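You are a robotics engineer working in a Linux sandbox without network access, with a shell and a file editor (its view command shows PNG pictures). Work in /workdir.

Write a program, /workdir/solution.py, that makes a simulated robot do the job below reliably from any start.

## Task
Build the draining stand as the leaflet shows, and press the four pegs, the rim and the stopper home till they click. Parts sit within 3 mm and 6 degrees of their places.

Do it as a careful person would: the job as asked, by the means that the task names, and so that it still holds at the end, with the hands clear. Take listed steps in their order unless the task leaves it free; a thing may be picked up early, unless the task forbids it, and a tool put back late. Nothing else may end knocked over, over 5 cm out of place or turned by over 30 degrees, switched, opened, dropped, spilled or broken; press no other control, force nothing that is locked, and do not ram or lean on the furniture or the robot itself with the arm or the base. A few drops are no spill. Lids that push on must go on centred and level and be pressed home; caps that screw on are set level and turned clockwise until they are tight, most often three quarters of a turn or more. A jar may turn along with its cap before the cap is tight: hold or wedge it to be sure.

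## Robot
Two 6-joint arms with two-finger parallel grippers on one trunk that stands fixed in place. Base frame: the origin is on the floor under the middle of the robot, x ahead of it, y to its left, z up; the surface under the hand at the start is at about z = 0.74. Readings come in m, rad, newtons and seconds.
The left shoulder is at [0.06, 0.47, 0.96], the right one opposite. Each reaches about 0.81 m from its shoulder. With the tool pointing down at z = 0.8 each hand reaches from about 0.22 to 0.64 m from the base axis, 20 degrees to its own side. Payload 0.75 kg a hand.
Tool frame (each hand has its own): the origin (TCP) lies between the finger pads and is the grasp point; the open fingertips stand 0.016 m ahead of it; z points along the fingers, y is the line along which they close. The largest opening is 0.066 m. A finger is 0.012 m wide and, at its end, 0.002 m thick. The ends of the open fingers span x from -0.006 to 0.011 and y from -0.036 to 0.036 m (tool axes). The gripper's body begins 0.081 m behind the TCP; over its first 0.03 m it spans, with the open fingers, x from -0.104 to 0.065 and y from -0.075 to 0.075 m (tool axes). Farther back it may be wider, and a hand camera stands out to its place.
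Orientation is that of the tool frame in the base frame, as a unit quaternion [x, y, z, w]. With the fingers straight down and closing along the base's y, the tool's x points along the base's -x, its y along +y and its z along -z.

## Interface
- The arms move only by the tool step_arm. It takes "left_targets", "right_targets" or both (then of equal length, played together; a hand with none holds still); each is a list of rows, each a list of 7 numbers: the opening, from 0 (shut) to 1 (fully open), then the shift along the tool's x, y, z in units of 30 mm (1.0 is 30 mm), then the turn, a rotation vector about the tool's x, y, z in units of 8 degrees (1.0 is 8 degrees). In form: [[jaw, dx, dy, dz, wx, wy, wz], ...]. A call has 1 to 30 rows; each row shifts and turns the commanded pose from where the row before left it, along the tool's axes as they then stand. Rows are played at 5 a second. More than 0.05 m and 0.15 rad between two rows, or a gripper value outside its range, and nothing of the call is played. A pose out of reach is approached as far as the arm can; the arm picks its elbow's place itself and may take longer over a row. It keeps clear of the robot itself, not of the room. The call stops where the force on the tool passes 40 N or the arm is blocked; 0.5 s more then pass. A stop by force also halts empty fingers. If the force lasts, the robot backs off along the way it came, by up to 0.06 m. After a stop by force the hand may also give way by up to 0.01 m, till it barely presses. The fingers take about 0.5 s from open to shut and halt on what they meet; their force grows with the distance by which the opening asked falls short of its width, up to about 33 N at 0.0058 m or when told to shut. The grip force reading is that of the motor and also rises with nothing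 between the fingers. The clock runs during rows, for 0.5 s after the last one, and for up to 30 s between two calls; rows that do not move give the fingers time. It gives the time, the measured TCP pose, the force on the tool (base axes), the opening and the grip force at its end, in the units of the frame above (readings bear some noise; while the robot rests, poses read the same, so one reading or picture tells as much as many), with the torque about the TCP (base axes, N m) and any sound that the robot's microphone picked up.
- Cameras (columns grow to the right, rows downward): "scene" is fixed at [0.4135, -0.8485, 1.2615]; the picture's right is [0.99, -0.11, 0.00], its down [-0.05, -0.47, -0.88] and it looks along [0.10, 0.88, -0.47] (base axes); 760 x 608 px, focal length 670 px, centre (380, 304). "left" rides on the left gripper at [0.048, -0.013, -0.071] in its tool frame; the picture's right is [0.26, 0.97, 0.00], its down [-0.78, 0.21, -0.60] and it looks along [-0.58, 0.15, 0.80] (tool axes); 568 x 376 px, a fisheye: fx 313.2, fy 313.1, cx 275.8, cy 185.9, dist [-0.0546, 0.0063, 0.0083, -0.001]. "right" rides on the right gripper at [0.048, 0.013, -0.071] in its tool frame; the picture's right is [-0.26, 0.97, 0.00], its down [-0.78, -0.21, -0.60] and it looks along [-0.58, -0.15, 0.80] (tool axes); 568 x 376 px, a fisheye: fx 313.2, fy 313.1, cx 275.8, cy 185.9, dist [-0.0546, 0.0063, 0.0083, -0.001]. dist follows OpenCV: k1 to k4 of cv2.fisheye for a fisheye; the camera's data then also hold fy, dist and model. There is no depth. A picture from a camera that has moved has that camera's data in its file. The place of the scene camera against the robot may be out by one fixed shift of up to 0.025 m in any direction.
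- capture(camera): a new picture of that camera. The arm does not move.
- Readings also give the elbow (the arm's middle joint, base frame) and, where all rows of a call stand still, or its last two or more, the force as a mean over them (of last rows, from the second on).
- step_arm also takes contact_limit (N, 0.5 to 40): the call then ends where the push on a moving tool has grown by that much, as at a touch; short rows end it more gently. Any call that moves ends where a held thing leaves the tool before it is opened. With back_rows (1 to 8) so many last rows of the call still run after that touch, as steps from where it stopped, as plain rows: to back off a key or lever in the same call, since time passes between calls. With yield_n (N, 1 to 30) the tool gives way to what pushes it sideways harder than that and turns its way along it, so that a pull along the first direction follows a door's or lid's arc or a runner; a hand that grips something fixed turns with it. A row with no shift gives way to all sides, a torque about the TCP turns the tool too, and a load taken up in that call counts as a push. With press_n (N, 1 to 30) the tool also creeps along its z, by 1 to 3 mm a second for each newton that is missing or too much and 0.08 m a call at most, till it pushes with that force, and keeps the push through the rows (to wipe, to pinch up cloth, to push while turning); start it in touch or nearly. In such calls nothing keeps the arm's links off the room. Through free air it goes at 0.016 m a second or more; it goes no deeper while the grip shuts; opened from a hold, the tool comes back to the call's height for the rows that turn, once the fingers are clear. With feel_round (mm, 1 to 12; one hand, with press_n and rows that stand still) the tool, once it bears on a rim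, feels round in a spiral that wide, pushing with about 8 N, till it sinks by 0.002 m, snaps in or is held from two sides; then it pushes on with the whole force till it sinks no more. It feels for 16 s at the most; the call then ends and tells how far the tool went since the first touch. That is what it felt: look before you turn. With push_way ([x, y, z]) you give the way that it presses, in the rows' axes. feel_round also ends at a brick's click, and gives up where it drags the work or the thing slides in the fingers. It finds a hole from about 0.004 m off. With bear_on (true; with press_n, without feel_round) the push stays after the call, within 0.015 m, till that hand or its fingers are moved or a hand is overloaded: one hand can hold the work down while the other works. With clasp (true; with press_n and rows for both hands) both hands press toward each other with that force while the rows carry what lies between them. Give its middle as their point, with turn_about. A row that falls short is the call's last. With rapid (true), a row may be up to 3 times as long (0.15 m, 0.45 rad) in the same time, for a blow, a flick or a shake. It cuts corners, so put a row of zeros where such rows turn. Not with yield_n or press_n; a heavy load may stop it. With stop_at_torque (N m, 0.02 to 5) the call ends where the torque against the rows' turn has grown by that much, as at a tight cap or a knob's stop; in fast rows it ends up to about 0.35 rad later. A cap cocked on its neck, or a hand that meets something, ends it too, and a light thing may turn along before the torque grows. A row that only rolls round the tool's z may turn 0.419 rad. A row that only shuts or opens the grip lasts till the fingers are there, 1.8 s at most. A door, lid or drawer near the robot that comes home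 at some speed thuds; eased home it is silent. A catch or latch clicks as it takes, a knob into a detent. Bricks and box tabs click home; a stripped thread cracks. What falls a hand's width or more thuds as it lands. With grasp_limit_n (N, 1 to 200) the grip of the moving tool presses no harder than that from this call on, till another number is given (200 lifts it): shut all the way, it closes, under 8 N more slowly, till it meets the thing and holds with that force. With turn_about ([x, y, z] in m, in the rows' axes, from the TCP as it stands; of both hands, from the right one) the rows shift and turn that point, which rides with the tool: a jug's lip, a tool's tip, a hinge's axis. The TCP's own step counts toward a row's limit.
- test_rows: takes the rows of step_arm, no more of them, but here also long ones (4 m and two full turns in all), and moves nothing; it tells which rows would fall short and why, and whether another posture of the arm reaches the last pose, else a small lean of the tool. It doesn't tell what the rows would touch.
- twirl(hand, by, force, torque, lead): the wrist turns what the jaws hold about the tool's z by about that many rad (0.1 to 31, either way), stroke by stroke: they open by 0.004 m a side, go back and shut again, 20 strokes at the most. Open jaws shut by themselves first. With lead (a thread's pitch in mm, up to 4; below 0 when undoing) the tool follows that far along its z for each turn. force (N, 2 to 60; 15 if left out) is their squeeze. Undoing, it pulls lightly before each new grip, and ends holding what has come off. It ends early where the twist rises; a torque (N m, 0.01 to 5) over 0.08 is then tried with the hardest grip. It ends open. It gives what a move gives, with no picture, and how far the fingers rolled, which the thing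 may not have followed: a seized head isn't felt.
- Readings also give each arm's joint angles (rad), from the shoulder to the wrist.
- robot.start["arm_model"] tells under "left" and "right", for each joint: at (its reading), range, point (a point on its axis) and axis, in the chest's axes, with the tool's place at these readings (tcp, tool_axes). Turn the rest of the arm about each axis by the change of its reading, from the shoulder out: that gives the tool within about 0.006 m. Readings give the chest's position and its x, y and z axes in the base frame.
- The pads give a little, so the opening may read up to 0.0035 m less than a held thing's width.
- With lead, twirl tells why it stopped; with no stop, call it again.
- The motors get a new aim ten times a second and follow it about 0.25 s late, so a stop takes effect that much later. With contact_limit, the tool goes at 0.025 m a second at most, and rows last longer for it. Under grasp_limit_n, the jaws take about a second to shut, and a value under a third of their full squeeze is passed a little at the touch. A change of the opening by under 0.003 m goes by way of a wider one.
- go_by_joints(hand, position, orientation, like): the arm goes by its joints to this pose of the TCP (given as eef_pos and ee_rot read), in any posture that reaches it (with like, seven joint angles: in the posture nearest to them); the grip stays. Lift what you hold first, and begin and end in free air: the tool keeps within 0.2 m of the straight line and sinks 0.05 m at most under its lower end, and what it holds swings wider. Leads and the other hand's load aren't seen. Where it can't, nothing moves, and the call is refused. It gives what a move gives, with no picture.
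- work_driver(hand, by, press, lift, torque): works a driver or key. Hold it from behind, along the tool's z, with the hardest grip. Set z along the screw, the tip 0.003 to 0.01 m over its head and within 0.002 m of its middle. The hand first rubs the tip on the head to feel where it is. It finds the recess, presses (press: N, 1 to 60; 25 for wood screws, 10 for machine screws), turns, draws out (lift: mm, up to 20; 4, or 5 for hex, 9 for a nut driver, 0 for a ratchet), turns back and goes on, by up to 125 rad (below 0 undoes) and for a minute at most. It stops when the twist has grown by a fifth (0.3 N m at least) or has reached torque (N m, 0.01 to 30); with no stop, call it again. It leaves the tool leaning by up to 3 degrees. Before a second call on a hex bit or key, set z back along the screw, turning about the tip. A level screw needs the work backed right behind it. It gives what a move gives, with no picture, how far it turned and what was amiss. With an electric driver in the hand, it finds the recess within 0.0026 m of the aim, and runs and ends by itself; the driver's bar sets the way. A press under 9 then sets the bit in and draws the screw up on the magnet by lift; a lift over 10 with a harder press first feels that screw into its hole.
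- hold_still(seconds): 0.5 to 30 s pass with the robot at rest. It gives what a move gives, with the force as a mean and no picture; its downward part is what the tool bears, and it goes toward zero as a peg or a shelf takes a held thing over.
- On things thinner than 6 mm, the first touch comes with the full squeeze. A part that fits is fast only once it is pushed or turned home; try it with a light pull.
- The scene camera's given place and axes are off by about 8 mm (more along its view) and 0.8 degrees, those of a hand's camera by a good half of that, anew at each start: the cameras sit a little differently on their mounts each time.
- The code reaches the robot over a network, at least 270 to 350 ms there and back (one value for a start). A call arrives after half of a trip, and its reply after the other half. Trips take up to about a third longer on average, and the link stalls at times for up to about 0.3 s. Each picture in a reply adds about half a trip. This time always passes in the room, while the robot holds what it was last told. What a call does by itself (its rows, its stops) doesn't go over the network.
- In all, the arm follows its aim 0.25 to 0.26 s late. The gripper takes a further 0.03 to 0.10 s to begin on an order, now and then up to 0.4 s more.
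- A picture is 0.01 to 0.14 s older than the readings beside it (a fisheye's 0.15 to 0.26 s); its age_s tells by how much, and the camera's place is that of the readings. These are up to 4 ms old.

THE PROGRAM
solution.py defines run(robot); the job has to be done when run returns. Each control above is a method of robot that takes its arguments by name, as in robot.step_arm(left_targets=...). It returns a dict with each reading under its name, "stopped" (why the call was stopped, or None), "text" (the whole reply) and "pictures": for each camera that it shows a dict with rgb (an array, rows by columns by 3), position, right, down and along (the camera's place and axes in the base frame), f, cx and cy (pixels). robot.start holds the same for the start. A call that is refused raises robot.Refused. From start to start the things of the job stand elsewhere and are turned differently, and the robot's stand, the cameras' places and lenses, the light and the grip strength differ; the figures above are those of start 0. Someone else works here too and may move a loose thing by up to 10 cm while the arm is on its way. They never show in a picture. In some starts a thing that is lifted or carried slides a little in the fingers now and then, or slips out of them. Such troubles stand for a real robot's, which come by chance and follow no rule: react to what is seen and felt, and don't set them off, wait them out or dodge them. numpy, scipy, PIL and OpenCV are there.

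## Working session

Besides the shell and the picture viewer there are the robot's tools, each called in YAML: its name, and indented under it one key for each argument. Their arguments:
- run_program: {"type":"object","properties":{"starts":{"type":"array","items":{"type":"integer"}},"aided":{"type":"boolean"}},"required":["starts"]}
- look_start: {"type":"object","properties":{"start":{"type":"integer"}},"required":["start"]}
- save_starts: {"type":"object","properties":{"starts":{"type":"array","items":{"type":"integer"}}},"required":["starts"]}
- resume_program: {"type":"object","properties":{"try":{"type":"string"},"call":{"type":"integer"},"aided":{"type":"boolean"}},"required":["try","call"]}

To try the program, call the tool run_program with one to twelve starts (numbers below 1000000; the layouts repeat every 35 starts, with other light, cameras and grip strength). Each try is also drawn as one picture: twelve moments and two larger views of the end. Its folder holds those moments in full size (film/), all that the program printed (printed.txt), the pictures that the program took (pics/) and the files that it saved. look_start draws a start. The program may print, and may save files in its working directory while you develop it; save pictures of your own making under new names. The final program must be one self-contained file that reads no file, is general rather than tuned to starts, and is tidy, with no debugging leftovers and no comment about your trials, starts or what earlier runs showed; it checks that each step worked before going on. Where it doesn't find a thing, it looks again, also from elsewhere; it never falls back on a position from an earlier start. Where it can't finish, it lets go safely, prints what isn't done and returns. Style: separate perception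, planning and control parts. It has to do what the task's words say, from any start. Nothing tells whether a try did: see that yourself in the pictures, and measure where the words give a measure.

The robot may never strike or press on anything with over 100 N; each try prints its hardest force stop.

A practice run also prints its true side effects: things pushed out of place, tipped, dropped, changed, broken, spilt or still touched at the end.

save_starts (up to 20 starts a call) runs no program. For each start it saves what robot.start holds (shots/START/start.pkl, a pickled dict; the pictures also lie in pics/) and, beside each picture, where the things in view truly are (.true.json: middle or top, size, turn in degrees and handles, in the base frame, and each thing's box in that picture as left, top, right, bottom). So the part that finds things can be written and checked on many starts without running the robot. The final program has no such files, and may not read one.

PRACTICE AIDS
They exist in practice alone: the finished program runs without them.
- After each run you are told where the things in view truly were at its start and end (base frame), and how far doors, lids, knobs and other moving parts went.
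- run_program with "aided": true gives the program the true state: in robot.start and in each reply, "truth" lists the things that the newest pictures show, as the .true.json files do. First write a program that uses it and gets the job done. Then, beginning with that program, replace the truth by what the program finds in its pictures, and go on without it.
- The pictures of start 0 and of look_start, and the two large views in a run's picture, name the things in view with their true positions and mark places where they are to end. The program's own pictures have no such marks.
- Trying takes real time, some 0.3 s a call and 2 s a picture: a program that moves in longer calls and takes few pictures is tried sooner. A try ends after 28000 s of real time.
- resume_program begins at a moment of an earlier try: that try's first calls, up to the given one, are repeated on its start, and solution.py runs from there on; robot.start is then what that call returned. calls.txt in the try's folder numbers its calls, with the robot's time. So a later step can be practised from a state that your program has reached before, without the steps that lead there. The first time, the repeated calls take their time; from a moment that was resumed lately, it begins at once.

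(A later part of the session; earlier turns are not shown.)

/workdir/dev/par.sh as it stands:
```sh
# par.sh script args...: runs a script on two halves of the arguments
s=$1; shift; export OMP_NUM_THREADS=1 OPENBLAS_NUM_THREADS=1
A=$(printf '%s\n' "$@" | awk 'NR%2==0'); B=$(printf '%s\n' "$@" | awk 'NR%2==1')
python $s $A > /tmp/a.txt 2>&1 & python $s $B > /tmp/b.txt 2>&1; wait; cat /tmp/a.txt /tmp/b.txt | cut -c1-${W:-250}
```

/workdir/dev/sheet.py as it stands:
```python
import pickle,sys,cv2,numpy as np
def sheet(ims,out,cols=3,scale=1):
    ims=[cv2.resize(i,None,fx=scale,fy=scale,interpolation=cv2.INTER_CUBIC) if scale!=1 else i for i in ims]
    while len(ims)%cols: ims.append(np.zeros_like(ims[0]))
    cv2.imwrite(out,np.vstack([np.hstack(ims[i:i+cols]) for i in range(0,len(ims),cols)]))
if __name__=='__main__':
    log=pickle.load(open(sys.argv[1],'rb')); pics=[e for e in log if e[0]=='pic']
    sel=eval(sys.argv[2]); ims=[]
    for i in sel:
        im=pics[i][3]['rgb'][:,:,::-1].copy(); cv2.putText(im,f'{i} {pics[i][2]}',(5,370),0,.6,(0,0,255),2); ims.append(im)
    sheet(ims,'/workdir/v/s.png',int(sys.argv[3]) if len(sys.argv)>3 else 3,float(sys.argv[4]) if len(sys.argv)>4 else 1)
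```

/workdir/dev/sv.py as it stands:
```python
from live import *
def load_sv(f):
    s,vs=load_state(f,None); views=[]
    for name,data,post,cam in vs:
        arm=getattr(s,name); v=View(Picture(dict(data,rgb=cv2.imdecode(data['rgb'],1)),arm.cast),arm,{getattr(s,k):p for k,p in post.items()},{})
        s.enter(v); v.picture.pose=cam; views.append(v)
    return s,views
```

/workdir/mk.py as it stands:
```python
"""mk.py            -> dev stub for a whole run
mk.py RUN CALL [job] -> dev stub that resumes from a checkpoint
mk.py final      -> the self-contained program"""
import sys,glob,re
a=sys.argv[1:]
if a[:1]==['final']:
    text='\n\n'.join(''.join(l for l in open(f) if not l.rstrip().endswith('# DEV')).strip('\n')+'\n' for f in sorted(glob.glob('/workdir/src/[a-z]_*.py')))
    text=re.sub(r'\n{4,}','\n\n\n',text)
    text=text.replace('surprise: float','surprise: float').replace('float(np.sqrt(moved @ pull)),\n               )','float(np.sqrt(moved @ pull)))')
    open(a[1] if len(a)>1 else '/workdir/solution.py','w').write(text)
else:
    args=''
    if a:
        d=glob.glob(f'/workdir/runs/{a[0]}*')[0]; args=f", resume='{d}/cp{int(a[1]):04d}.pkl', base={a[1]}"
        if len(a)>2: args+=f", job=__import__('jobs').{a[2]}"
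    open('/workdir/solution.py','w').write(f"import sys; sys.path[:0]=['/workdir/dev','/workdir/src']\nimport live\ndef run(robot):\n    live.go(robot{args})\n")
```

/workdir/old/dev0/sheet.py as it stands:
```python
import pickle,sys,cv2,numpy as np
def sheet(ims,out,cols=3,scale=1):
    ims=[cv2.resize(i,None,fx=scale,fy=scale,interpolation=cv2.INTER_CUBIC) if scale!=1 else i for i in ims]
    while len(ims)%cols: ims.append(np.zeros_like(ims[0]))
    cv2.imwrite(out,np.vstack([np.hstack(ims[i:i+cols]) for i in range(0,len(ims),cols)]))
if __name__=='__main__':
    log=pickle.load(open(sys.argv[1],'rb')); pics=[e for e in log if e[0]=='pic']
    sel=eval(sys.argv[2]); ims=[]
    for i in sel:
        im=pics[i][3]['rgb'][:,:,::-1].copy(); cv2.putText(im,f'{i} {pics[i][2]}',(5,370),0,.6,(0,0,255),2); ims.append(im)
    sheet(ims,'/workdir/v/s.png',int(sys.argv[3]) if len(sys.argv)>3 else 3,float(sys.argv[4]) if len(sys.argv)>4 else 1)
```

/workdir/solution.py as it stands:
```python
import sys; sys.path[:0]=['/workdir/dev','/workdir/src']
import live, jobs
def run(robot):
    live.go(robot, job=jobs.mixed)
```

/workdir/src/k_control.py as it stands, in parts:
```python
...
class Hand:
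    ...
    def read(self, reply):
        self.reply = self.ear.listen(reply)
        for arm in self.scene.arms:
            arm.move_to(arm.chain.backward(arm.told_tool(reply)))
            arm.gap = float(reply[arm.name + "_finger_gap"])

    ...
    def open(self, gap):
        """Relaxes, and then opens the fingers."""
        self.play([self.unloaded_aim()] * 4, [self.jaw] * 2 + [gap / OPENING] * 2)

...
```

```bash
cd /workdir && cat src/l_job.py | head -330
```

```text
from k_control import *  # DEV
# ======================================================================================
# Control, part 2: both hands and their cameras together.
# ======================================================================================

# Where the camera looks from and to in the survey, for the left hand; the right one mirrors it.
SURVEY = [((0.36, 0.17, 1.10), (0.54, 0.04)), ((0.43, 0.25, 1.05), (0.53, 0.06)), ((0.26, 0.13, 1.06), (0.40, 0.03)),
          ((0.27, 0.31, 1.06), (0.42, 0.28)), ((0.46, 0.34, 1.07), (0.66, 0.30)), ((0.47, 0.49, 1.05), (0.60, 0.44)),
          ((0.26, 0.47, 1.06), (0.42, 0.49)), ((0.37, 0.52, 1.05), (0.38, 0.41))]
AROUND = np.array([(0, 0, 0), (1, 0, 0), (-1, 0, 0), (0, 1, 0), (0, -1, 0)])


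class Crew:
    """Both hands: keeps them out of each other's way and looks through their cameras."""

    def __init__(self, robot):
        self.scene, self.ear = Scene(robot.start), Ear()
        self.hands = {arm: Hand(robot, self.scene, arm, self.ear) for arm in self.scene.arms}
        self.random = np.random.default_rng(0)

    def park(self, arm):
        self.hands[arm].travel(arm.solve(pose((0.27, 0.46 * arm.side, 1.02), DOWNWARD)))

    def go(self, arm, goal, gap=None, then=()):
        """Takes an arm to a posture; the other one makes way if it is near that or the postures to come."""
        scene, other, postures = self.scene, self.scene.other(arm), np.array([goal, *then])
        if np.isnan(postures).any():
            raise Setback(f"the {arm.name} arm cannot reach")
        if Room(scene, arm, OPENING).gaps(postures)[:, 2].min() < 18 * MM or route(Room(scene, arm), goal) is None:
            self.park(other)
        self.hands[arm].travel(goal, gap)

    def look(self, arms, *suspects):
        """Takes a picture with each of some arms and learns from them; tells which of the suspects were seen."""
        views = [self.hands[arm].snap() for arm in arms]
        self.scene.observe(views, *suspects)
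        return [thing for thing in suspects if self.scene.shows(views, thing)]

    def watch(self, arm, points, own=(), then=(), afresh=False):
        """Brings an idle arm's camera to where it sees some points, clear of the other arm's postures to come."""
        scene, worker = self.scene, self.scene.other(arm)
        beside = [worker.camera()[:3, 3]] + [arm.camera()[:3, 3]] * afresh
        keep_off = [body for joints in then for body in arm_body(worker, joints)]
        now = 0 if afresh else view_worth(scene, arm, arm.joints, points, own, beside)
        for _ in range(3 if now < 0.6 else 0):
            goal, worth = vantage(scene, arm, points, own, beside, keep_off, self.random)
            hook('say', f'   watch {now:.2f} -> {worth:.2f}')  # DEV
            if worth < 1.35 * now + 0.02:
                return
            if route(Room(scene, arm), goal) is not None:
                return self.hands[arm].travel(goal, OPENING)

    def confirm(self, arms, thing, *others):
        """Looks at a thing that may have moved, if need be from elsewhere too; tells whether it was seen."""
        if thing in self.look(arms, *others, thing):
            return True
        for arm in sorted(self.scene.free_arms(), key=lambda each: each is arms[0]):
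            self.watch(arm, carry(thing.pose, thing.shape.skin[::len(thing.shape.skin) // 20]), [thing], afresh=True)
            if thing in self.look([arm], *others, thing):
                return True
        return False

    def survey(self, wander=0.0):
        """Views of the whole table, from points that stray from the usual ones by up to some distance."""
        scene, views = self.scene, []
        for arm in scene.free_arms():
            self.park(scene.other(arm))
            for eye, target in SURVEY:
                mirror, stray = np.array([1, arm.side, 1]), self.random.uniform(-wander, wander, 3) * (1, 1, 0)
                stray[1] = -abs(stray[1]) if eye[1] > 0.4 else stray[1]
                goal = looking(arm, (eye + stray) * mirror, np.r_[target, MAT_TOP] * mirror)
                if within_limits(arm, goal):
                    self.hands[arm].travel(goal, OPENING)
                    views.append(self.hands[arm].snap())
        return views

    def scan(self, middle, earlier):
        """Views of the table round a point, from other sides than some earlier views."""
        scene, views = self.scene, []
        points = np.r_[middle[:2], MAT_TOP + 25 * MM] + np.vstack([AROUND * 0.04, AROUND[1:] * 0.1])
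        for arm in sorted(scene.free_arms(), key=lambda each: norm(each.chain.shoulder - middle)):
            for _ in range(3):
                beside = [view.picture.pose[:3, 3] for view in earlier + views]
                goal, worth = vantage(scene, arm, points, (), beside, (), self.random, 0.2)
                if worth > 0 and route(Room(scene, arm), goal) is not None:
                    self.hands[arm].travel(goal, OPENING)
                    views.append(self.hands[arm].snap())
                    scene.enter(views[-1])
        return views

    def seek(self, thing, hints=()):
        """Finds a thing again: near where it last was, or else anywhere on the table. What lies near that place may have been knocked."""
        scene, views, middle = self.scene, [], thing.middle
        near = [other for other in scene.known(thing, scene.mat) if not (other.rests_on or other.holder)
                and other.shape.distance(carry(inverse(other.pose), middle[None]))[0] < 0.13]
        with scene.search():
            for wander, least in ((None, 0.6), (None, 0.55), (0.0, 0.5), (0.04, 0.42)):
                for view in self.scan(middle, views) if wander is None else self.survey(wander):
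                    scene.observe([view], *near * (not views))
                    views.append(view)
                if views and (find_carrier(scene, thing, views) if thing.kind in CARRIERS
                              else find_fallen(scene, thing, views, least, [thing.pose, thing.taken_from, *hints])):
                    for view in views:
                        scene.observe([view])
                    return
        raise DeadEnd(f"the {thing.kind.name} cannot be found")

    def miss(self, thing):
        """Follows up a thing that is not seen at its place: what carries it has moved, or else it is lost."""
        carrier, before = thing if thing.kind in CARRIERS else thing.rests_on, thing.middle
        if carrier:
            self.seek(carrier)
        if thing is not carrier and norm(thing.middle - before) < 5 * MM:
            thing.lose()


# ======================================================================================
# Control, part 3: handling the parts.
# ======================================================================================

PUSHES = (3, 7, 11, 15)     # N, one after the other until a part clicks


class Handler:
    """Picks things up, puts them down or into their seats, and slides the base."""

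    def __init__(self, crew):
        self.crew, self.scene, self.hands, self.ear = crew, crew.scene, crew.hands, crew.ear

    def grip(self, thing, grasp):
        """Closes a hand on a thing, after a look at whether it is still there."""
        arm, hand, name = grasp.arm, self.hands[grasp.arm], thing.kind.name
        hook('say', f' grip {name} {arm.name} cost {grasp.cost:.1f} {grasp.hold.point} lean {angle_between((thing.pose @ grasp.tool)[:3, 2], -EZ) / DEG:.0f} gap {grasp.gap * 1e3:.0f}')  # DEV
        planned = thing.pose @ grasp.tool
        over = arm.solve(shifted(planned, HOVER * EZ))
        self.crew.go(arm, over, None if np.isnan(over).any() else hand.widest(over, grasp.gap), [arm.solve(planned)])
        if not self.crew.confirm([arm], thing, *filter(None, [thing.rests_on])):
            self.crew.miss(thing)
            raise Setback(f"the {name} is not where it was")
        tool = thing.pose @ grasp.tool
        if norm(difference(tool, planned) * np.repeat([1, 0.05], 3)) > 8 * MM or norm(arm.joints - over) > 0.1:
            if not (thing.rests_on or thing.kind in CARRIERS) and norm(tool[:3, 3] - planned[:3, 3]) > 8 * MM:
                thing.lose()
            raise Setback(f"the {name} lies otherwise than it seemed")
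        hand.glide(shifted(tool, 11 * MM * EZ), 10 * MM, gap=grasp.gap)
        if hand.settle(tool, 1.4 * MM, PINCH)[2] > (max(grasp.hold.depth, 2) + 2) * MM:
            self.scene.failed_grips.append(tool)
            raise Setback(f"the fingers do not get down beside the {name}")
        if grasp.hold.shallow:
            hand.glide(shifted(tool, -3 * MM * EZ), 2 * MM, push=0)
        hand.shut()
        self.ear.clicked = False
        hook('say', f'   gripped {arm.gap * 1e3:.1f} of {grasp.hold.width}')  # DEV
        if not max(grasp.width - 3.3 * MM, 1.5 * MM) < arm.gap < grasp.width + 2.5 * MM:
            self.scene.failed_grips.append(tool)
            if arm.gap < 0.5 * grasp.width and thing.kind not in CARRIERS:
                thing.lose()
            raise Setback(f"the grip on the {name} is {arm.gap / MM:.0f} mm wide")

    def take(self, thing, grasp):
        self.grip(thing, grasp)
        thing.attach(grasp.arm)
        thing.unknown.value = thing.unknown.value @ grasp.hold.yielding()
        pinch = carry(thing.unknown.value, np.array(grasp.hold.point) * MM)
        if abs(pinch[1]) < 5 * MM:
            thing.unknown.value = shifted(thing.unknown.value, -pinch[1] * EY)
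        self.scene.shake([thing], thing.play(scatter(0.8 * MM, 1.5 * DEG), carry(grasp.arm.tool(), PINCH)))

    def lift(self, thing):
        self.hands[thing.holder].rise(35 * MM)
        seen = self.crew.look([thing.holder], thing)
        hook('held', self, thing, seen)  # DEV

    def let_go(self, arm, gap=None):
        thing, hand = self.scene.held(arm), self.hands[arm]
        if thing:
            thing.detach()
        hand.open(gap or release_gap(arm.gap + 1 * MM))

    def set_down(self, thing, places):
        """Puts a held thing on the table, at the first of some places that will do; if it cannot rest so, it topples."""
        scene, arm, hand = self.scene, thing.holder, self.hands[thing.holder]
        place, drop = choose_landing(scene, thing, places)
        if place is None:
            raise Setback(f"the {thing.kind.name} cannot be put down as it is held")
        hook('say', f'   set down at {carry(place, thing.shape.middle) * 1e3} drop {drop * 1e3:.0f} unrest {unrest(thing.kind, place) / DEG:.0f}')  # DEV

        def tool(height):
            return shifted(place, (height * MM + drop) * EZ) @ inverse(thing.unknown.value)

        self.crew.go(arm, arm.solve(tool(35)), then=[arm.solve(tool(0))])
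        scene.shake([thing], thing.sliding(1 * MM, 2 * DEG))
        self.crew.look([arm], thing)
        hand.glide(tool(7))
        hand.glide(tool(0), 4 * MM, push=1)
        self.let_go(arm)
        if unrest(thing.kind, place) > 10 * DEG:
            thing.lose()
            hand.glide(arm.tool() @ pose(-30 * MM * EZ), 6 * MM)
            return hand.rise(HOVER)
        landed = shifted(place, (thing.middle - carry(place, thing.shape.middle)) * (1, 1, 0))
        doubt = thing.play(lying_flat(2 * MM, 3 * DEG, 0.3 * MM, 0.3 * DEG), place=landed) + thing.spin(landed, 3 * DEG)
        thing.expect(landed, doubt, scene.mat)
        hand.rise(HOVER)
        if not self.crew.confirm([arm], thing):
            thing.lose()

    def discard(self, thing, keep_out=()):
        """Puts a held thing on some free spot: in a pose in which it rests, else as it hangs, and failing that right below."""
        yaws = about_z(np.arange(0, 360, 45) * DEG)
        spots = [itertools.islice(free_spots(self.scene, thing, yaws @ way, keep_out, [thing.holder]), 0, 600, 3)
                 for way in (*thing.kind.rests, thing.pose[:3, :3])]
        place = choose_landing(self.scene, thing, itertools.chain(*spots))[0]
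        if place is None:
            self.abandon(thing)
        else:
            self.set_down(thing, [place])

    def abandon(self, thing):
        """Lowers a held thing straight onto whatever lies below, and lets go."""
        arm, hand = thing.holder, self.hands[thing.holder]
        postures = straight_line(arm, arm.tool(), shifted(arm.tool(), (TABLE_TOP - thing.middle[2]) * EZ), 4 * MM)
        free = within_limits(arm, postures) & (Room(self.scene, arm).clearance(np.nan_to_num(postures)) > 0)
        if free[0]:
            hand.follow(postures[np.cumprod(free) > 0])
        self.let_go(arm)
        thing.lose()
        hand.rise(HOVER)

    def put_aside(self, thing, grasp, place):
        hook('say', f' aside {thing.kind.name} to {place[:3, 3] * 1e3} yaw {yaw_of(place) / DEG:.0f}')  # DEV
        self.take(thing, grasp)
        self.lift(thing)
        self.set_down(thing, [place])

    def haul(self, shift):
        """Slides the base by one of its walls."""
        scene, base = self.scene, self.scene.base
        grasp = haul_grasp(scene, shift)
        if grasp is None:
            raise Setback("no hand can slide the base")
        arm, hand = grasp.arm, self.hands[grasp.arm]
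        self.grip(base, grasp)
        start = arm.tool()
        try:
            hand.glide(shifted(start, 0.1 * shift + 2.5 * MM * EZ), 5 * MM)
            hand.glide(shifted(start, shift + 1.5 * MM * EZ), 8 * MM)
        finally:
            scene.shake(scene.stand(), lying_flat(4 * MM, 3 * DEG, 0, 0), pose((arm.tool()[:3, 3] - start[:3, 3]) * (1, 1, 0)))
        self.let_go(arm)
        hand.rise(2 * HOVER)
        if not self.crew.confirm([arm], base):
            self.crew.seek(base)
        hook('say', f'   hauled {base.pose[:3, 3] * 1e3} {yaw_of(base.pose) / DEG:.1f}')  # DEV

    def bring_over(self, step, afresh):
        """Holds a part over its seat and measures both with both cameras."""
        scene, part, kind, arm = self.scene, step.part, step.part.kind, step.part.holder
        idle = scene.other(arm)
        for elsewhere in (afresh, True):
            place = choose_placing(scene, part, step.release_place)
            if place is None:
                raise Setback(f"the {kind.name} cannot be put in as it is held")
            over, *then = [arm.solve(step.tool(place, height)) for height in (kind.entry + 15, kind.drop, kind.drop + 35)]
            self.crew.go(arm, over, then=then)
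            mouths = feet_of(kind, step.place) + (kind.entry + 3) * MM * EZ
            ring = np.vstack([np.zeros(3), 9 * AROUND[1:] + 6 * EZ, 6 * AROUND[1:] + 25 * EZ]) * MM
            self.crew.watch(idle, (mouths[:, None] + ring).reshape(-1, 3), [part], then, elsewhere)
            scene.shake([part], part.sliding(1 * MM, 2 * DEG))
            seen = self.crew.look([arm, idle], scene.base, part)
            hook('report', self, step, f'over {[t.kind.name for t in seen]}')  # DEV
            if scene.base not in seen and not self.crew.confirm([idle], scene.base):
                self.crew.seek(scene.base)
            elif part not in seen and not self.crew.confirm([arm], part):
                raise Setback(f"the {kind.name} is not seen in the hand")
            beside, _, lean = step.errors()
            if beside < 9 * MM and lean < 5 * DEG:
                return
        raise Setback(f"the {kind.name} does not come to hang over its seat")

    def enter(self, step, spread):
        """Lowers a part lightly until it passes the mouth of its seat; it goes up again where it meets the rim."""
        part, kind, hand = step.part, step.part.kind, self.hands[step.part.holder]
        place, feet = step.nearest_place(), carry(part.unknown.value, carry(inverse(part.pose), feet_of(kind, part.pose)))
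        aside = spread * turn(EZ * self.crew.random.uniform(0, np.pi))[0]
        for offset in (0 * aside, aside, -aside):
            hand.settle(shifted(step.tool(place, kind.entry + 3), offset), 0.8 * MM, feet)
            hook('report', self, step, 'aligned')  # DEV
            hand.glide(shifted(step.tool(place, kind.entry - 7), offset), 3 * MM)
            hook('report', self, step, 'pecked')  # DEV
            if step.engaged:
                return
            hand.glide(shifted(hand.arm.tool(), 9 * MM * EZ), 5 * MM)
        raise Setback(f"the {kind.name} does not enter its seat")

    def press(self, step):
        """Pushes a part home: harder and harder until it clicks, if it is one that does."""
        kind, hand, place = step.part.kind, self.hands[step.part.holder], step.nearest_place()
        for push in PUSHES if kind.clicks else PUSHES[:1]:
            hand.glide(step.tool(place, 0), 4 * MM, push=push)
            hook('report', self, step, f'press {push}')  # DEV
            if self.ear.clicked or step.height < (-4 if step.presses else 1.5) * MM:
                break
        step.presses += 1

    def is_in(self, step):
        """Whether a part that was pushed into its seat can be let go; if in doubt, it is looked at."""
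        part, arm = step.part, step.part.holder
        if self.ear.clicked or (not part.kind.clicks and step.engaged and step.height < (3.5 + part.kind.drop) * MM):
            return True
        self.hands[arm].relax()
        self.scene.shake([part], part.sliding(2 * MM, 3 * DEG))
        self.crew.look([arm, self.scene.other(arm)], self.scene.base, part)
        hook('report', self, step, 'doubted')  # DEV
        return self.ear.clicked or step.engaged

    def withdraw(self, step):
        """Draws a held part out of its seat, unless it clicks as the load comes off."""
        hand = self.hands[step.part.holder]
        hand.glide(shifted(hand.arm.tool(), 2.5 * MM * EZ))
        if not self.ear.clicked:
            self.lift(step.part)

    def leave(self, step):
        """Lets go of a part in its seat, and sees whether it is home."""
        scene, part, kind, arm = self.scene, step.part, step.part.kind, step.part.holder
        place = step.nearest_place()
        self.let_go(arm, arm.gap + 5 * MM if kind.drop else None)
        part.expect(place, part.play(lying_flat(1 * MM, 1 * DEG, 3 * MM, 1.5 * DEG), place=place) + part.spin(place, 3 * DEG), scene.base)
        step.clicked |= self.ear.clicked
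```

```bash
cd /workdir && grep -n "SOLID_SLEEVE\|0.5 \* (best" src/h_finding.py && sed -n 330,620p src/l_job.py
```

```text
131:SOLID_SLEEVE = Shape([], [Tube(0, 28.5, 0, 85)])    # the sleeve with its inside, whose dark is no thing
143:        screens = [(SOLID_SLEEVE if shape is SLEEVE.shape else shape, place)
199:    return [guess for score, rotation, x, y in found if score + 0.3 > 0.5 * (best + 0.3) for guess in supports(scene, kind, rotation, x, y)]
        step.clicked |= self.ear.clicked
        self.hands[arm].rise(HOVER)
        step.clicked |= self.ear.clicked
        seen = self.crew.confirm([arm, scene.other(arm)], part, scene.base)
        hook('report', self, step, f'left {seen} {step.clicked} rel {(inverse(scene.base.pose) @ part.pose)[:3, 3] * 1e3}')  # DEV
        if not (step.clicked or seen and step.engaged):
            part.lose()
            raise Setback(f"the {kind.name} is not seen in its seat")
        if not (step.clicked or step.home and step.fast):
            raise Setback(f"the {kind.name} is not home")
        part.rests_on = scene.base

    def recover(self):
        """Opens fingers that hold nothing, and takes the hands up from whatever they are near."""
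        for arm, hand in self.hands.items():
            if not self.scene.held(arm) and hand.jaw == 0:
                self.let_go(arm, hand.width + 8 * MM)
                hand.rise(HOVER)
            if Room(self.scene, arm).clearance(arm.joints[None])[0] < 8 * MM:
                hand.rise(30 * MM)


# ======================================================================================
# The job.
# ======================================================================================


class Builder:
    """Works through the leaflet, and tries a step again when it does not work."""

    def __init__(self, robot):
        self.crew = Crew(robot)
        self.scene, self.handler, self.stretches = self.crew.scene, Handler(self.crew), []
        self.base_suits = ([], np.zeros(3))     # the steps for which the base's place was last looked into, and that place

    def steps(self):
        return [step for stretch in self.stretches for step in stretch]

    def take_stock(self, attempt):
        if self.stretches: return  # DEV
        scene = self.scene
        views = self.crew.survey(0.02 * attempt)
        agreement = calibrate(scene, views)
        hook('say', f'stock {agreement:.2f} cast {scene.left.cast} {scene.right.cast}')  # DEV
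        if agreement < (0.62 if attempt < 2 else 0.5):
            raise Setback("the mat and the base are not made out")
        find_surroundings(scene, views)
        for thing in scene.loose_parts:
            find_loose(scene, thing, views, 0.4)
        for view in views:
            scene.observe([view])
        scene.searching, self.stretches = False, leaflet(scene)

    def seat_of(self, part):
        return next(step.place for step in self.steps() if step.part is part)

    def find_all(self):
        for thing in self.scene.things:
            if not thing.found:
                self.crew.seek(thing, [self.seat_of(thing)])

    def remove(self, thing, keep_out=()):
        """Puts a thing on a free spot outside some obstacles, by whatever grasp there is."""
        _, grasp, place = plan_staging(self.scene, thing, self.seat_of(thing), keep_out)
        if grasp:
            self.handler.put_aside(thing, grasp, place)
        elif grasp := any_grasp(self.scene, thing):
            self.handler.take(thing, grasp)
            self.handler.lift(thing)
            self.handler.discard(thing, keep_out)
        else:
            raise DeadEnd(f"no hand can get at the {thing.kind.name}")
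        self.find_all()

    def make_room(self, thing, keep_out=()):
        """Removes the neighbours that keep the hands from a thing; tells whether there were any."""
        neighbours = crowding(self.scene, thing)
        for other in neighbours:
            self.remove(other, [(ELBOW_ROOM, pose(thing.middle)), *keep_out])
        return bool(neighbours)

    def slide_base(self, shift):
        """Clears the base's way and slides it."""
        scene = self.scene
        hook('say', f'base shift {shift * 1e3}')  # DEV
        if norm(shift) == 0:
            return
        for arm in filter(scene.held, scene.arms):
            self.crew.park(arm)
        for thing in in_the_way(scene, shift):
            self.make_room(thing, lanes(scene, shift))
            self.remove(thing, lanes(scene, shift))
        for leg in legs_of(shift):
            self.handler.haul(leg)

    def dig_out(self, thing):
        """Puts a thing on another spot; if the stand hinders the hands, the base is slid away first."""
        if best_grasp(self.scene, thing, (), beat=4) is None:
            self.slide_base(shift_away_from(self.scene, thing))
        self.remove(thing, [(thing.shape, thing.pose)])

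    def bring_base(self, stretch, attempt):
        """Slides the base to where the hands can best do the rest of a stretch."""
        for thing in filter(None, map(self.scene.held, self.scene.arms)) if attempt else ():
            self.handler.discard(thing)
        self.find_all()
        self.slide_base(choose_shift(self.scene, [step for step in stretch if not step.done]))

    def suit_base(self, steps):
        """Looks into the base's place for some steps; tells whether it was moved."""
        before = self.scene.base.middle
        self.persist(self.bring_base, steps, attempts=5)
        self.base_suits = (steps, self.scene.base.middle)
        return norm(self.scene.base.middle - before) > 12 * MM

    def prepare(self, step):
        """The base's place is looked into at the start of a stretch, and whenever the base has moved."""
        if step not in self.base_suits[0] or norm(self.scene.base.middle - self.base_suits[1]) > 12 * MM:
            self.suit_base(next(stretch for stretch in self.stretches if step in stretch))

    def choose_part(self, step):
        """Gives a step the one of the like parts that is best to take; returns that grasp, or None."""
        scene, best, chosen = self.scene, None, step
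        rivals = [other for other in self.steps()
                  if other is not step and other.part.kind is step.part.kind and other.part.found and not other.done]
        if not rivals or step.engaged or entangled(scene, step.part) or gone_astray(scene, step, rivals[-1]):
            rivals = []
        for other in [step] + rivals:
            if best is None or best.cost > 1.2:
                grasp = best_grasp(scene, other.part, step.release_place[None], beat=best.cost - 0.4 if best else np.inf)
                best, chosen = (grasp, other) if grasp else (best, chosen)
        step.part, chosen.part = chosen.part, step.part
        return best

    def fetch(self, step):
        """Takes a step's part with a grip that suits its seat, by way of a better spot if need be."""
        grasp = self.choose_part(step)
        if grasp is None and not step.engaged and self.make_room(step.part):
            grasp = self.choose_part(step)
        scene, part = self.scene, step.part
        if not step.engaged and (grasp is None or grasp.cost > 2.5):
            cost, first, spot = plan_staging(scene, part, step.release_place, straight_on=True)
            hook('say', f' direct {grasp and grasp.cost} staged {cost}')  # DEV
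            if first and (grasp is None or cost < grasp.cost):
                self.handler.put_aside(part, first, spot)
                self.find_all()
                grasp = best_grasp(scene, part, step.release_place[None])
            elif grasp is None:
                if entangled(scene, part) or not self.suit_base([step]):
                    self.dig_out(part)
                grasp = best_grasp(scene, part, step.release_place[None])
        if grasp is None:
            raise Setback(f"no hand can take the {part.kind.name} to its seat")
        self.handler.take(part, grasp)

    def insert(self, step, attempt):
        """Takes a held part over its seat, into it and home."""
        scene, handler = self.scene, self.handler
        try:
            if not step.engaged:
                handler.bring_over(step, afresh=attempt % 3 == 2)
                handler.enter(step, spread=min(attempt, 3) * 0.6 * MM)
            if not step.part.kind.drop:
                handler.press(step)
        except Setback:
            if not (step.part.holder and (self.crew.ear.clicked or step.engaged)):
                raise
        finally:
            scene.shake(scene.stand(), lying_flat(0.7 * MM, 0.3 * DEG, 0, 0))
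            for carrier in step.carriers:
                scene.shake([carrier.part], lying_flat(0.25 * MM, 0.1 * DEG, 0, 0))
        if not handler.is_in(step):
            raise Setback(f"the {step.part.kind.name} has not gone into its seat")

    def turn_sleeve(self, rim_step):
        """The sleeve's ends look alike, but the rim clicks into one alone: takes the rim off and opens the sleeve's step again."""
        if rim_step.engaged and not rim_step.part.holder:
            self.remove(rim_step.part)
        self.scene.sleeve.turn_over()
        self.scene.sleeve.rests_on, rim_step.presses = None, 0
        hook('say', 'TURN SLEEVE')  # DEV

    def mount(self, step, attempt):
        """Does a step, or goes on with it from wherever its part is."""
        scene, handler = self.scene, self.handler
        for other in filter(None, map(scene.held, scene.arms)):
            if other is not step.part:
                handler.discard(other)
        self.find_all()
        if step.part is scene.rim and scene.sleeve.toppled and step.presses >= 2 and not step.clicked:
            return self.turn_sleeve(step)
        if step.home and step.fast and not step.part.holder:
            step.part.rests_on = scene.base
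            return
        if not step.engaged:
            self.prepare(step)
            if step.part.holder and choose_placing(scene, step.part, step.release_place) is None:
                handler.discard(step.part)
        if not step.part.holder:
            self.fetch(step)
            if not step.engaged:
                handler.lift(step.part)
            elif step.presses % 2 == 0 and step.presses and not step.home:
                handler.withdraw(step)
        if not self.crew.ear.clicked:
            self.insert(step, attempt)
        handler.leave(step)

    def inspect(self, attempt):
        """Looks over the stand from several sides; a part that neither shows at home nor carries parts that do is no longer done."""
        scene, crew, seen = self.scene, self.crew, set()
        doubted = [step for step in self.steps() if not step.clicked and step.part is not scene.grid]
        for _ in range(3):
            for arm in scene.arms:
                crew.watch(arm, np.array([step.part.middle for step in doubted]), [step.part for step in doubted], afresh=True)
            views = [crew.hands[arm].snap() for arm in scene.arms]
            scene.observe(views, scene.base)
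            seen |= {step for step in self.steps() if any(shows_home(scene, view, step) for view in views)}
            doubted = [step for step in doubted if step not in seen
                       and np.mean([other in seen for other in self.steps() if step in other.carriers] or 0) < 0.5]
            hook('say', f'   inspect {len(seen)} seen, doubted {[step.part.kind.name for step in doubted]}')  # DEV
            if not doubted:
                return
        for step in doubted:
            if not crew.confirm(scene.arms, step.part):
                step.part.lose()
            elif not step.home:
                step.part.rests_on = None

    def persist(self, action, *arguments, attempts):
        """Tries an action until it works or runs into a second dead end; tells whether it worked."""
        dead_ends = 0
        for attempt in range(attempts):
            try:
                if attempt:
                    self.handler.recover()
                action(*arguments, attempt)
                return True
            except (Setback, ValueError) as setback:
                print(f"Setback: {setback}.")
                hook('say', f'SETBACK {setback}' + ('' if isinstance(setback, Setback) else __import__('traceback').format_exc()))  # DEV
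                dead_ends += isinstance(setback, DeadEnd)
                if dead_ends == 2:
                    break
        return False

    def build(self):
        """Does the first open step until there is none; tells whether that worked."""
        for _ in range(len(self.steps()) + 8):
            step = next((step for step in self.steps() if not step.done), None)
            if step: hook('checkpoint', self, step.part)  # DEV
            if step is None or not self.persist(self.mount, step, attempts=12):
                return step is None
        return False

    def finish(self, attempt):
        """Puts down whatever is still held and takes both hands clear."""
        self.handler.recover()
        for thing in filter(None, map(self.scene.held, self.scene.arms)):
            self.handler.discard(thing)
        for arm in self.scene.arms:
            self.crew.park(arm)

    def work(self):
        try:
            if self.persist(self.take_stock, attempts=3) and self.build() and self.persist(self.inspect, attempts=2):
                self.build()
        finally:
            self.persist(self.finish, attempts=3)
            self.report()

    def report(self):
        left = [step.part.kind.name for step in self.steps() if not step.done]
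        silent = [step.part.kind.name for step in self.steps() if step.done and step.part.kind.clicks and not step.clicked]
        if silent:
            print("Pressed home, but not heard to click:", ", ".join(silent))
        if left or not self.stretches:
            print("Not done:", ", ".join(left) or "the whole stand")
        elif not silent:
            print("The stand is built.")


def run(robot):
    Builder(robot).work()
```

```bash
cd /workdir/dev && timeout 570 bash par.sh t_fe2.py /tmp/V_* | sort -n
```

```text
0 245 [213.  39.] 10 peg0.80 rai0.95 rai0.91 sle0.63 rim0.84 gri0.91 sto0.87 gap []
1 176 [201. -70.] 4 peg0.86 rai0.95 rai0.84 sle0.83 rim0.81 gri0.85 sto0.96 gap [('base', 45)]
2 247 [199. 100.] 2 peg0.79 rai0.92 rai0.83 sle0.79 rim0.84 gri0.89 sto0.70 gap []
3 178 [202.  80.] 4 peg0.82 rai0.80 rai0.73 sle0.83 rim0.84 gri0.86 sto0.89 gap []
4 249 [213. -45.] 6 peg0.78 rai0.94 rai0.89 sle0.71 rim0.77 gri0.85 sto0.94 gap [('sleeve', 32)]
5 180 [218.  74.] -8 peg0.78 rai0.93 rai0.89 sle0.82 rim0.84 gri0.87 sto0.88 gap [('base', 46)]
6 251 [202.  10.] 0 peg0.82 rai0.92 rai0.84 sle0.63 rim0.83 gri0.90 sto0.96 gap [('sleeve', 14)]
7 252 [227. 108.] -10 peg0.84 rai0.92 rai0.82 sle0.72 rim0.87 gri0.84 sto0.92 gap [('base', 42)]
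8 183 [202.  50.] 0 peg0.83 rai0.93 rai0.91 sle0.74 rim0.82 gri0.90 sto0.88 gap []
9 254 [214. -40.] 0 peg0.77 rai0.90 rai0.90 sle0.76 rim0.79 gri0.81 sto0.89 gap []
10 255 [192. -60.] 2 peg0.75 rai0.93 rai0.92 sle0.71 rim0.82 gri0.88 sto0.83 gap [('base', 43)]
11 186 [222.  59.] -8 peg0.82 rai0.91 rai0.80 sle0.71 rim0.81 gri0.88 sto0.92 gap []
12 222 [214.   5.] 4 peg0.80 rai0.94 rai0.88 sle0.76 rim0.75 gri0.90 sto0.92 gap []
13 153 [214. -45.] 0 peg0.78 rai0.90 rai0.89 sle0.80 rim0.88 gri0.81 sto0.95 gap [('grid', 35)]
14 259 [213. 124.] -8 peg0.78 rai0.94 rai0.93 sle0.81 rim0.84 gri0.94 sto0.93 gap [('base', 37)]
15 260 [203.  20.] -2 peg0.86 rai0.94 rai0.94 sle0.76 rim0.87 gri0.89 sto0.95 gap []
16 156 [225.  15.] 4 peg0.90 rai0.84 rai0.88 sle0.73 rim0.82 gri0.88 sto0.93 gap [('stopper', 39)]
17 157 [190.  10.] 0 peg0.83 rai0.95 rai0.93 sle0.80 rim0.81 gri0.75 sto0.95 gap [('base', 48)]
18 228 [201.  15.] 4 peg0.77 rai0.95 rai0.87 sle0.76 rim0.78 gri0.89 sto0.92 gap [('base', 49)]
19 229 [ 202. -103.] 10 peg0.85 rai0.96 rai0.94 sle0.82 rim0.83 gri0.86 sto0.96 gap [('base', 21)]
20 265 [220.  60.] 6 peg0.76 rai0.95 rai0.90 sle0.78 rim0.86 gri0.70 sto0.91 gap []
21 161 [228.  54.] -8 peg0.81 rai0.91 rai0.80 sle0.81 rim0.80 gri0.87 sto0.92 gap []
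22 232 [212.  20.] 6 peg0.77 rai0.93 rai0.89 sle0.64 rim0.73 gri0.92 sto0.91 gap []
23 233 [200.  25.] 4 peg0.72 rai0.91 rai0.82 sle0.78 rim0.77 gri0.72 sto0.94 gap [('base', 49), ('grid', 43)]
24 269 [199. -90.] -2 peg0.78 rai0.89 rai0.83 sle0.78 rim0.85 gri0.75 sto0.90 gap []
25 235 [212. 150.] -4 peg0.80 rai0.92 rai0.92 sle0.80 rim0.72 gri0.76 sto0.90 gap []
26 236 [211.  95.] -2 peg0.85 rai0.95 rai0.84 sle0.86 rim0.89 gri0.78 sto0.87 gap []
27 237 [196. -70.] 0 peg0.82 rai0.93 rai0.84 sle0.53 rim0.82 gri0.92 sto0.82 gap []
28 168 [214.  50.] 0 peg0.80 rai0.87 rai0.80 sle0.77 rim0.79 gri0.88 sto0.82 gap []
29 274 [220. -40.] -8 peg0.81 rai0.94 rai0.93 sle0.85 rim0.88 gri0.79 sto0.83 gap [('base', 34)]
30 240 [230.  10.] 12 peg0.86 rai0.93 rai0.83 sle0.81 rim0.81 gri0.90 sto0.96 gap []
31 241 [215.  50.] -8 peg0.78 rai0.94 rai0.87 sle0.90 rim0.87 gri0.80 sto0.86 gap [('base', 47)]
32 242 [225. -35.] 8 peg0.72 rai0.95 rai0.80 sle0.68 rim0.81 gri0.89 sto0.59 gap []
33 173 [209.  20.] -2 peg0.79 rai0.86 rai0.84 sle0.59 rim0.85 gri0.91 sto0.95 gap [('sleeve', 41)]
34 244 [210.  75.] -6 peg0.80 rai0.94 rai0.93 sle0.79 rim0.84 gri0.76 sto0.96 gap [('base', 45)]
```

```bash
cd /workdir && cp -r src old/src_027 && python mk.py final && cp solution.py old/solution_027.py && grep -n "DEV\|hook\|HOOKS\|open(\|pickle\|__import__\|truth" solution.py | cut -c1-160; python -c "
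import ast,sys
src=open('/workdir/solution.py').read(); ast.parse(src); print(len(src.splitlines()),'lines', max(map(len,src.splitlines())))
import importlib.util
sp=importlib.util.spec_from_file_location('sol','/workdir/solution.py'); m=importlib.util.module_from_spec(sp); sys.modules['sol']=m; sp.loader.exec_module(m); print(m.run)
"; python -m pyflakes solution.py 2>&1 | head; head -50 solution.py; ls runs | sed 's/.*start//' | sort -n | uniq | tr '\n' ' '
```

```text
2844:    def open(self, gap):
3028:        hand.open(gap or release_gap(arm.gap + 1 * MM))
3446 lines 140
<function run at 0x7fde20f3fba0>
python3.13: No module named pyflakes
import itertools
from contextlib import contextmanager
from dataclasses import dataclass, field, replace
from functools import cached_property, lru_cache

import cv2
import numpy as np
from scipy import ndimage
from scipy.spatial import ConvexHull
from scipy.spatial.transform import Rotation

# ======================================================================================
# Geometry. Poses are 4 x 4 matrices in the base frame; lengths are in m, angles in rad.
# ======================================================================================

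MM = 0.001
DEG = np.pi / 180
EX, EY, EZ = np.eye(3)


def unit(v):
    v = np.asarray(v, float)
    return v / np.maximum(np.linalg.norm(v, axis=-1, keepdims=True), 1e-12)


def norm(v):
    return float(np.linalg.norm(v))


def skew(v):
    return np.array([[0, -v[2], v[1]], [v[2], 0, -v[0]], [-v[1], v[0], 0]])


def turn(vector):
    """The rotation matrix of a rotation vector."""
    return cv2.Rodrigues(np.asarray(vector, float))[0]


def about_x(angle):
    return turn(EX * angle)


def about_y(angle):
    c, s, one, zero = np.cos(angle), np.sin(angle), np.ones_like(angle), np.zeros_like(angle)
    return np.stack([c, zero, s, zero, one, zero, -s, zero, c], axis=-1).reshape(np.shape(angle) + (3, 3))


def about_z(angle):
    c, s, one, zero = np.cos(angle), np.sin(angle), np.ones_like(angle), np.zeros_like(angle)
    return np.stack([c, -s, zero, s, c, zero, zero, zero, one], axis=-1).reshape(np.shape(angle) + (3, 3))
0 1 3 6 7 8 15 17 18 19 20 21 22 23 24 25 26 27 28 29 30 31 32 33 34 36 37 38 39 40 44 45 46 47 48 49 51 52 64 69 70 77 78 82 99 104 105 107 109 110 111 112 114 115 118 119 120 121 125 134 141 143 145 148 151 153 156 157 161 164 168 173 175 176 177 178 179 180 181 182 183 184 185 186 222 228 229 232 233 235 236 237 240 241 242 244 245 247 249 251 252 254 255 259 260 265 269 274 
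```

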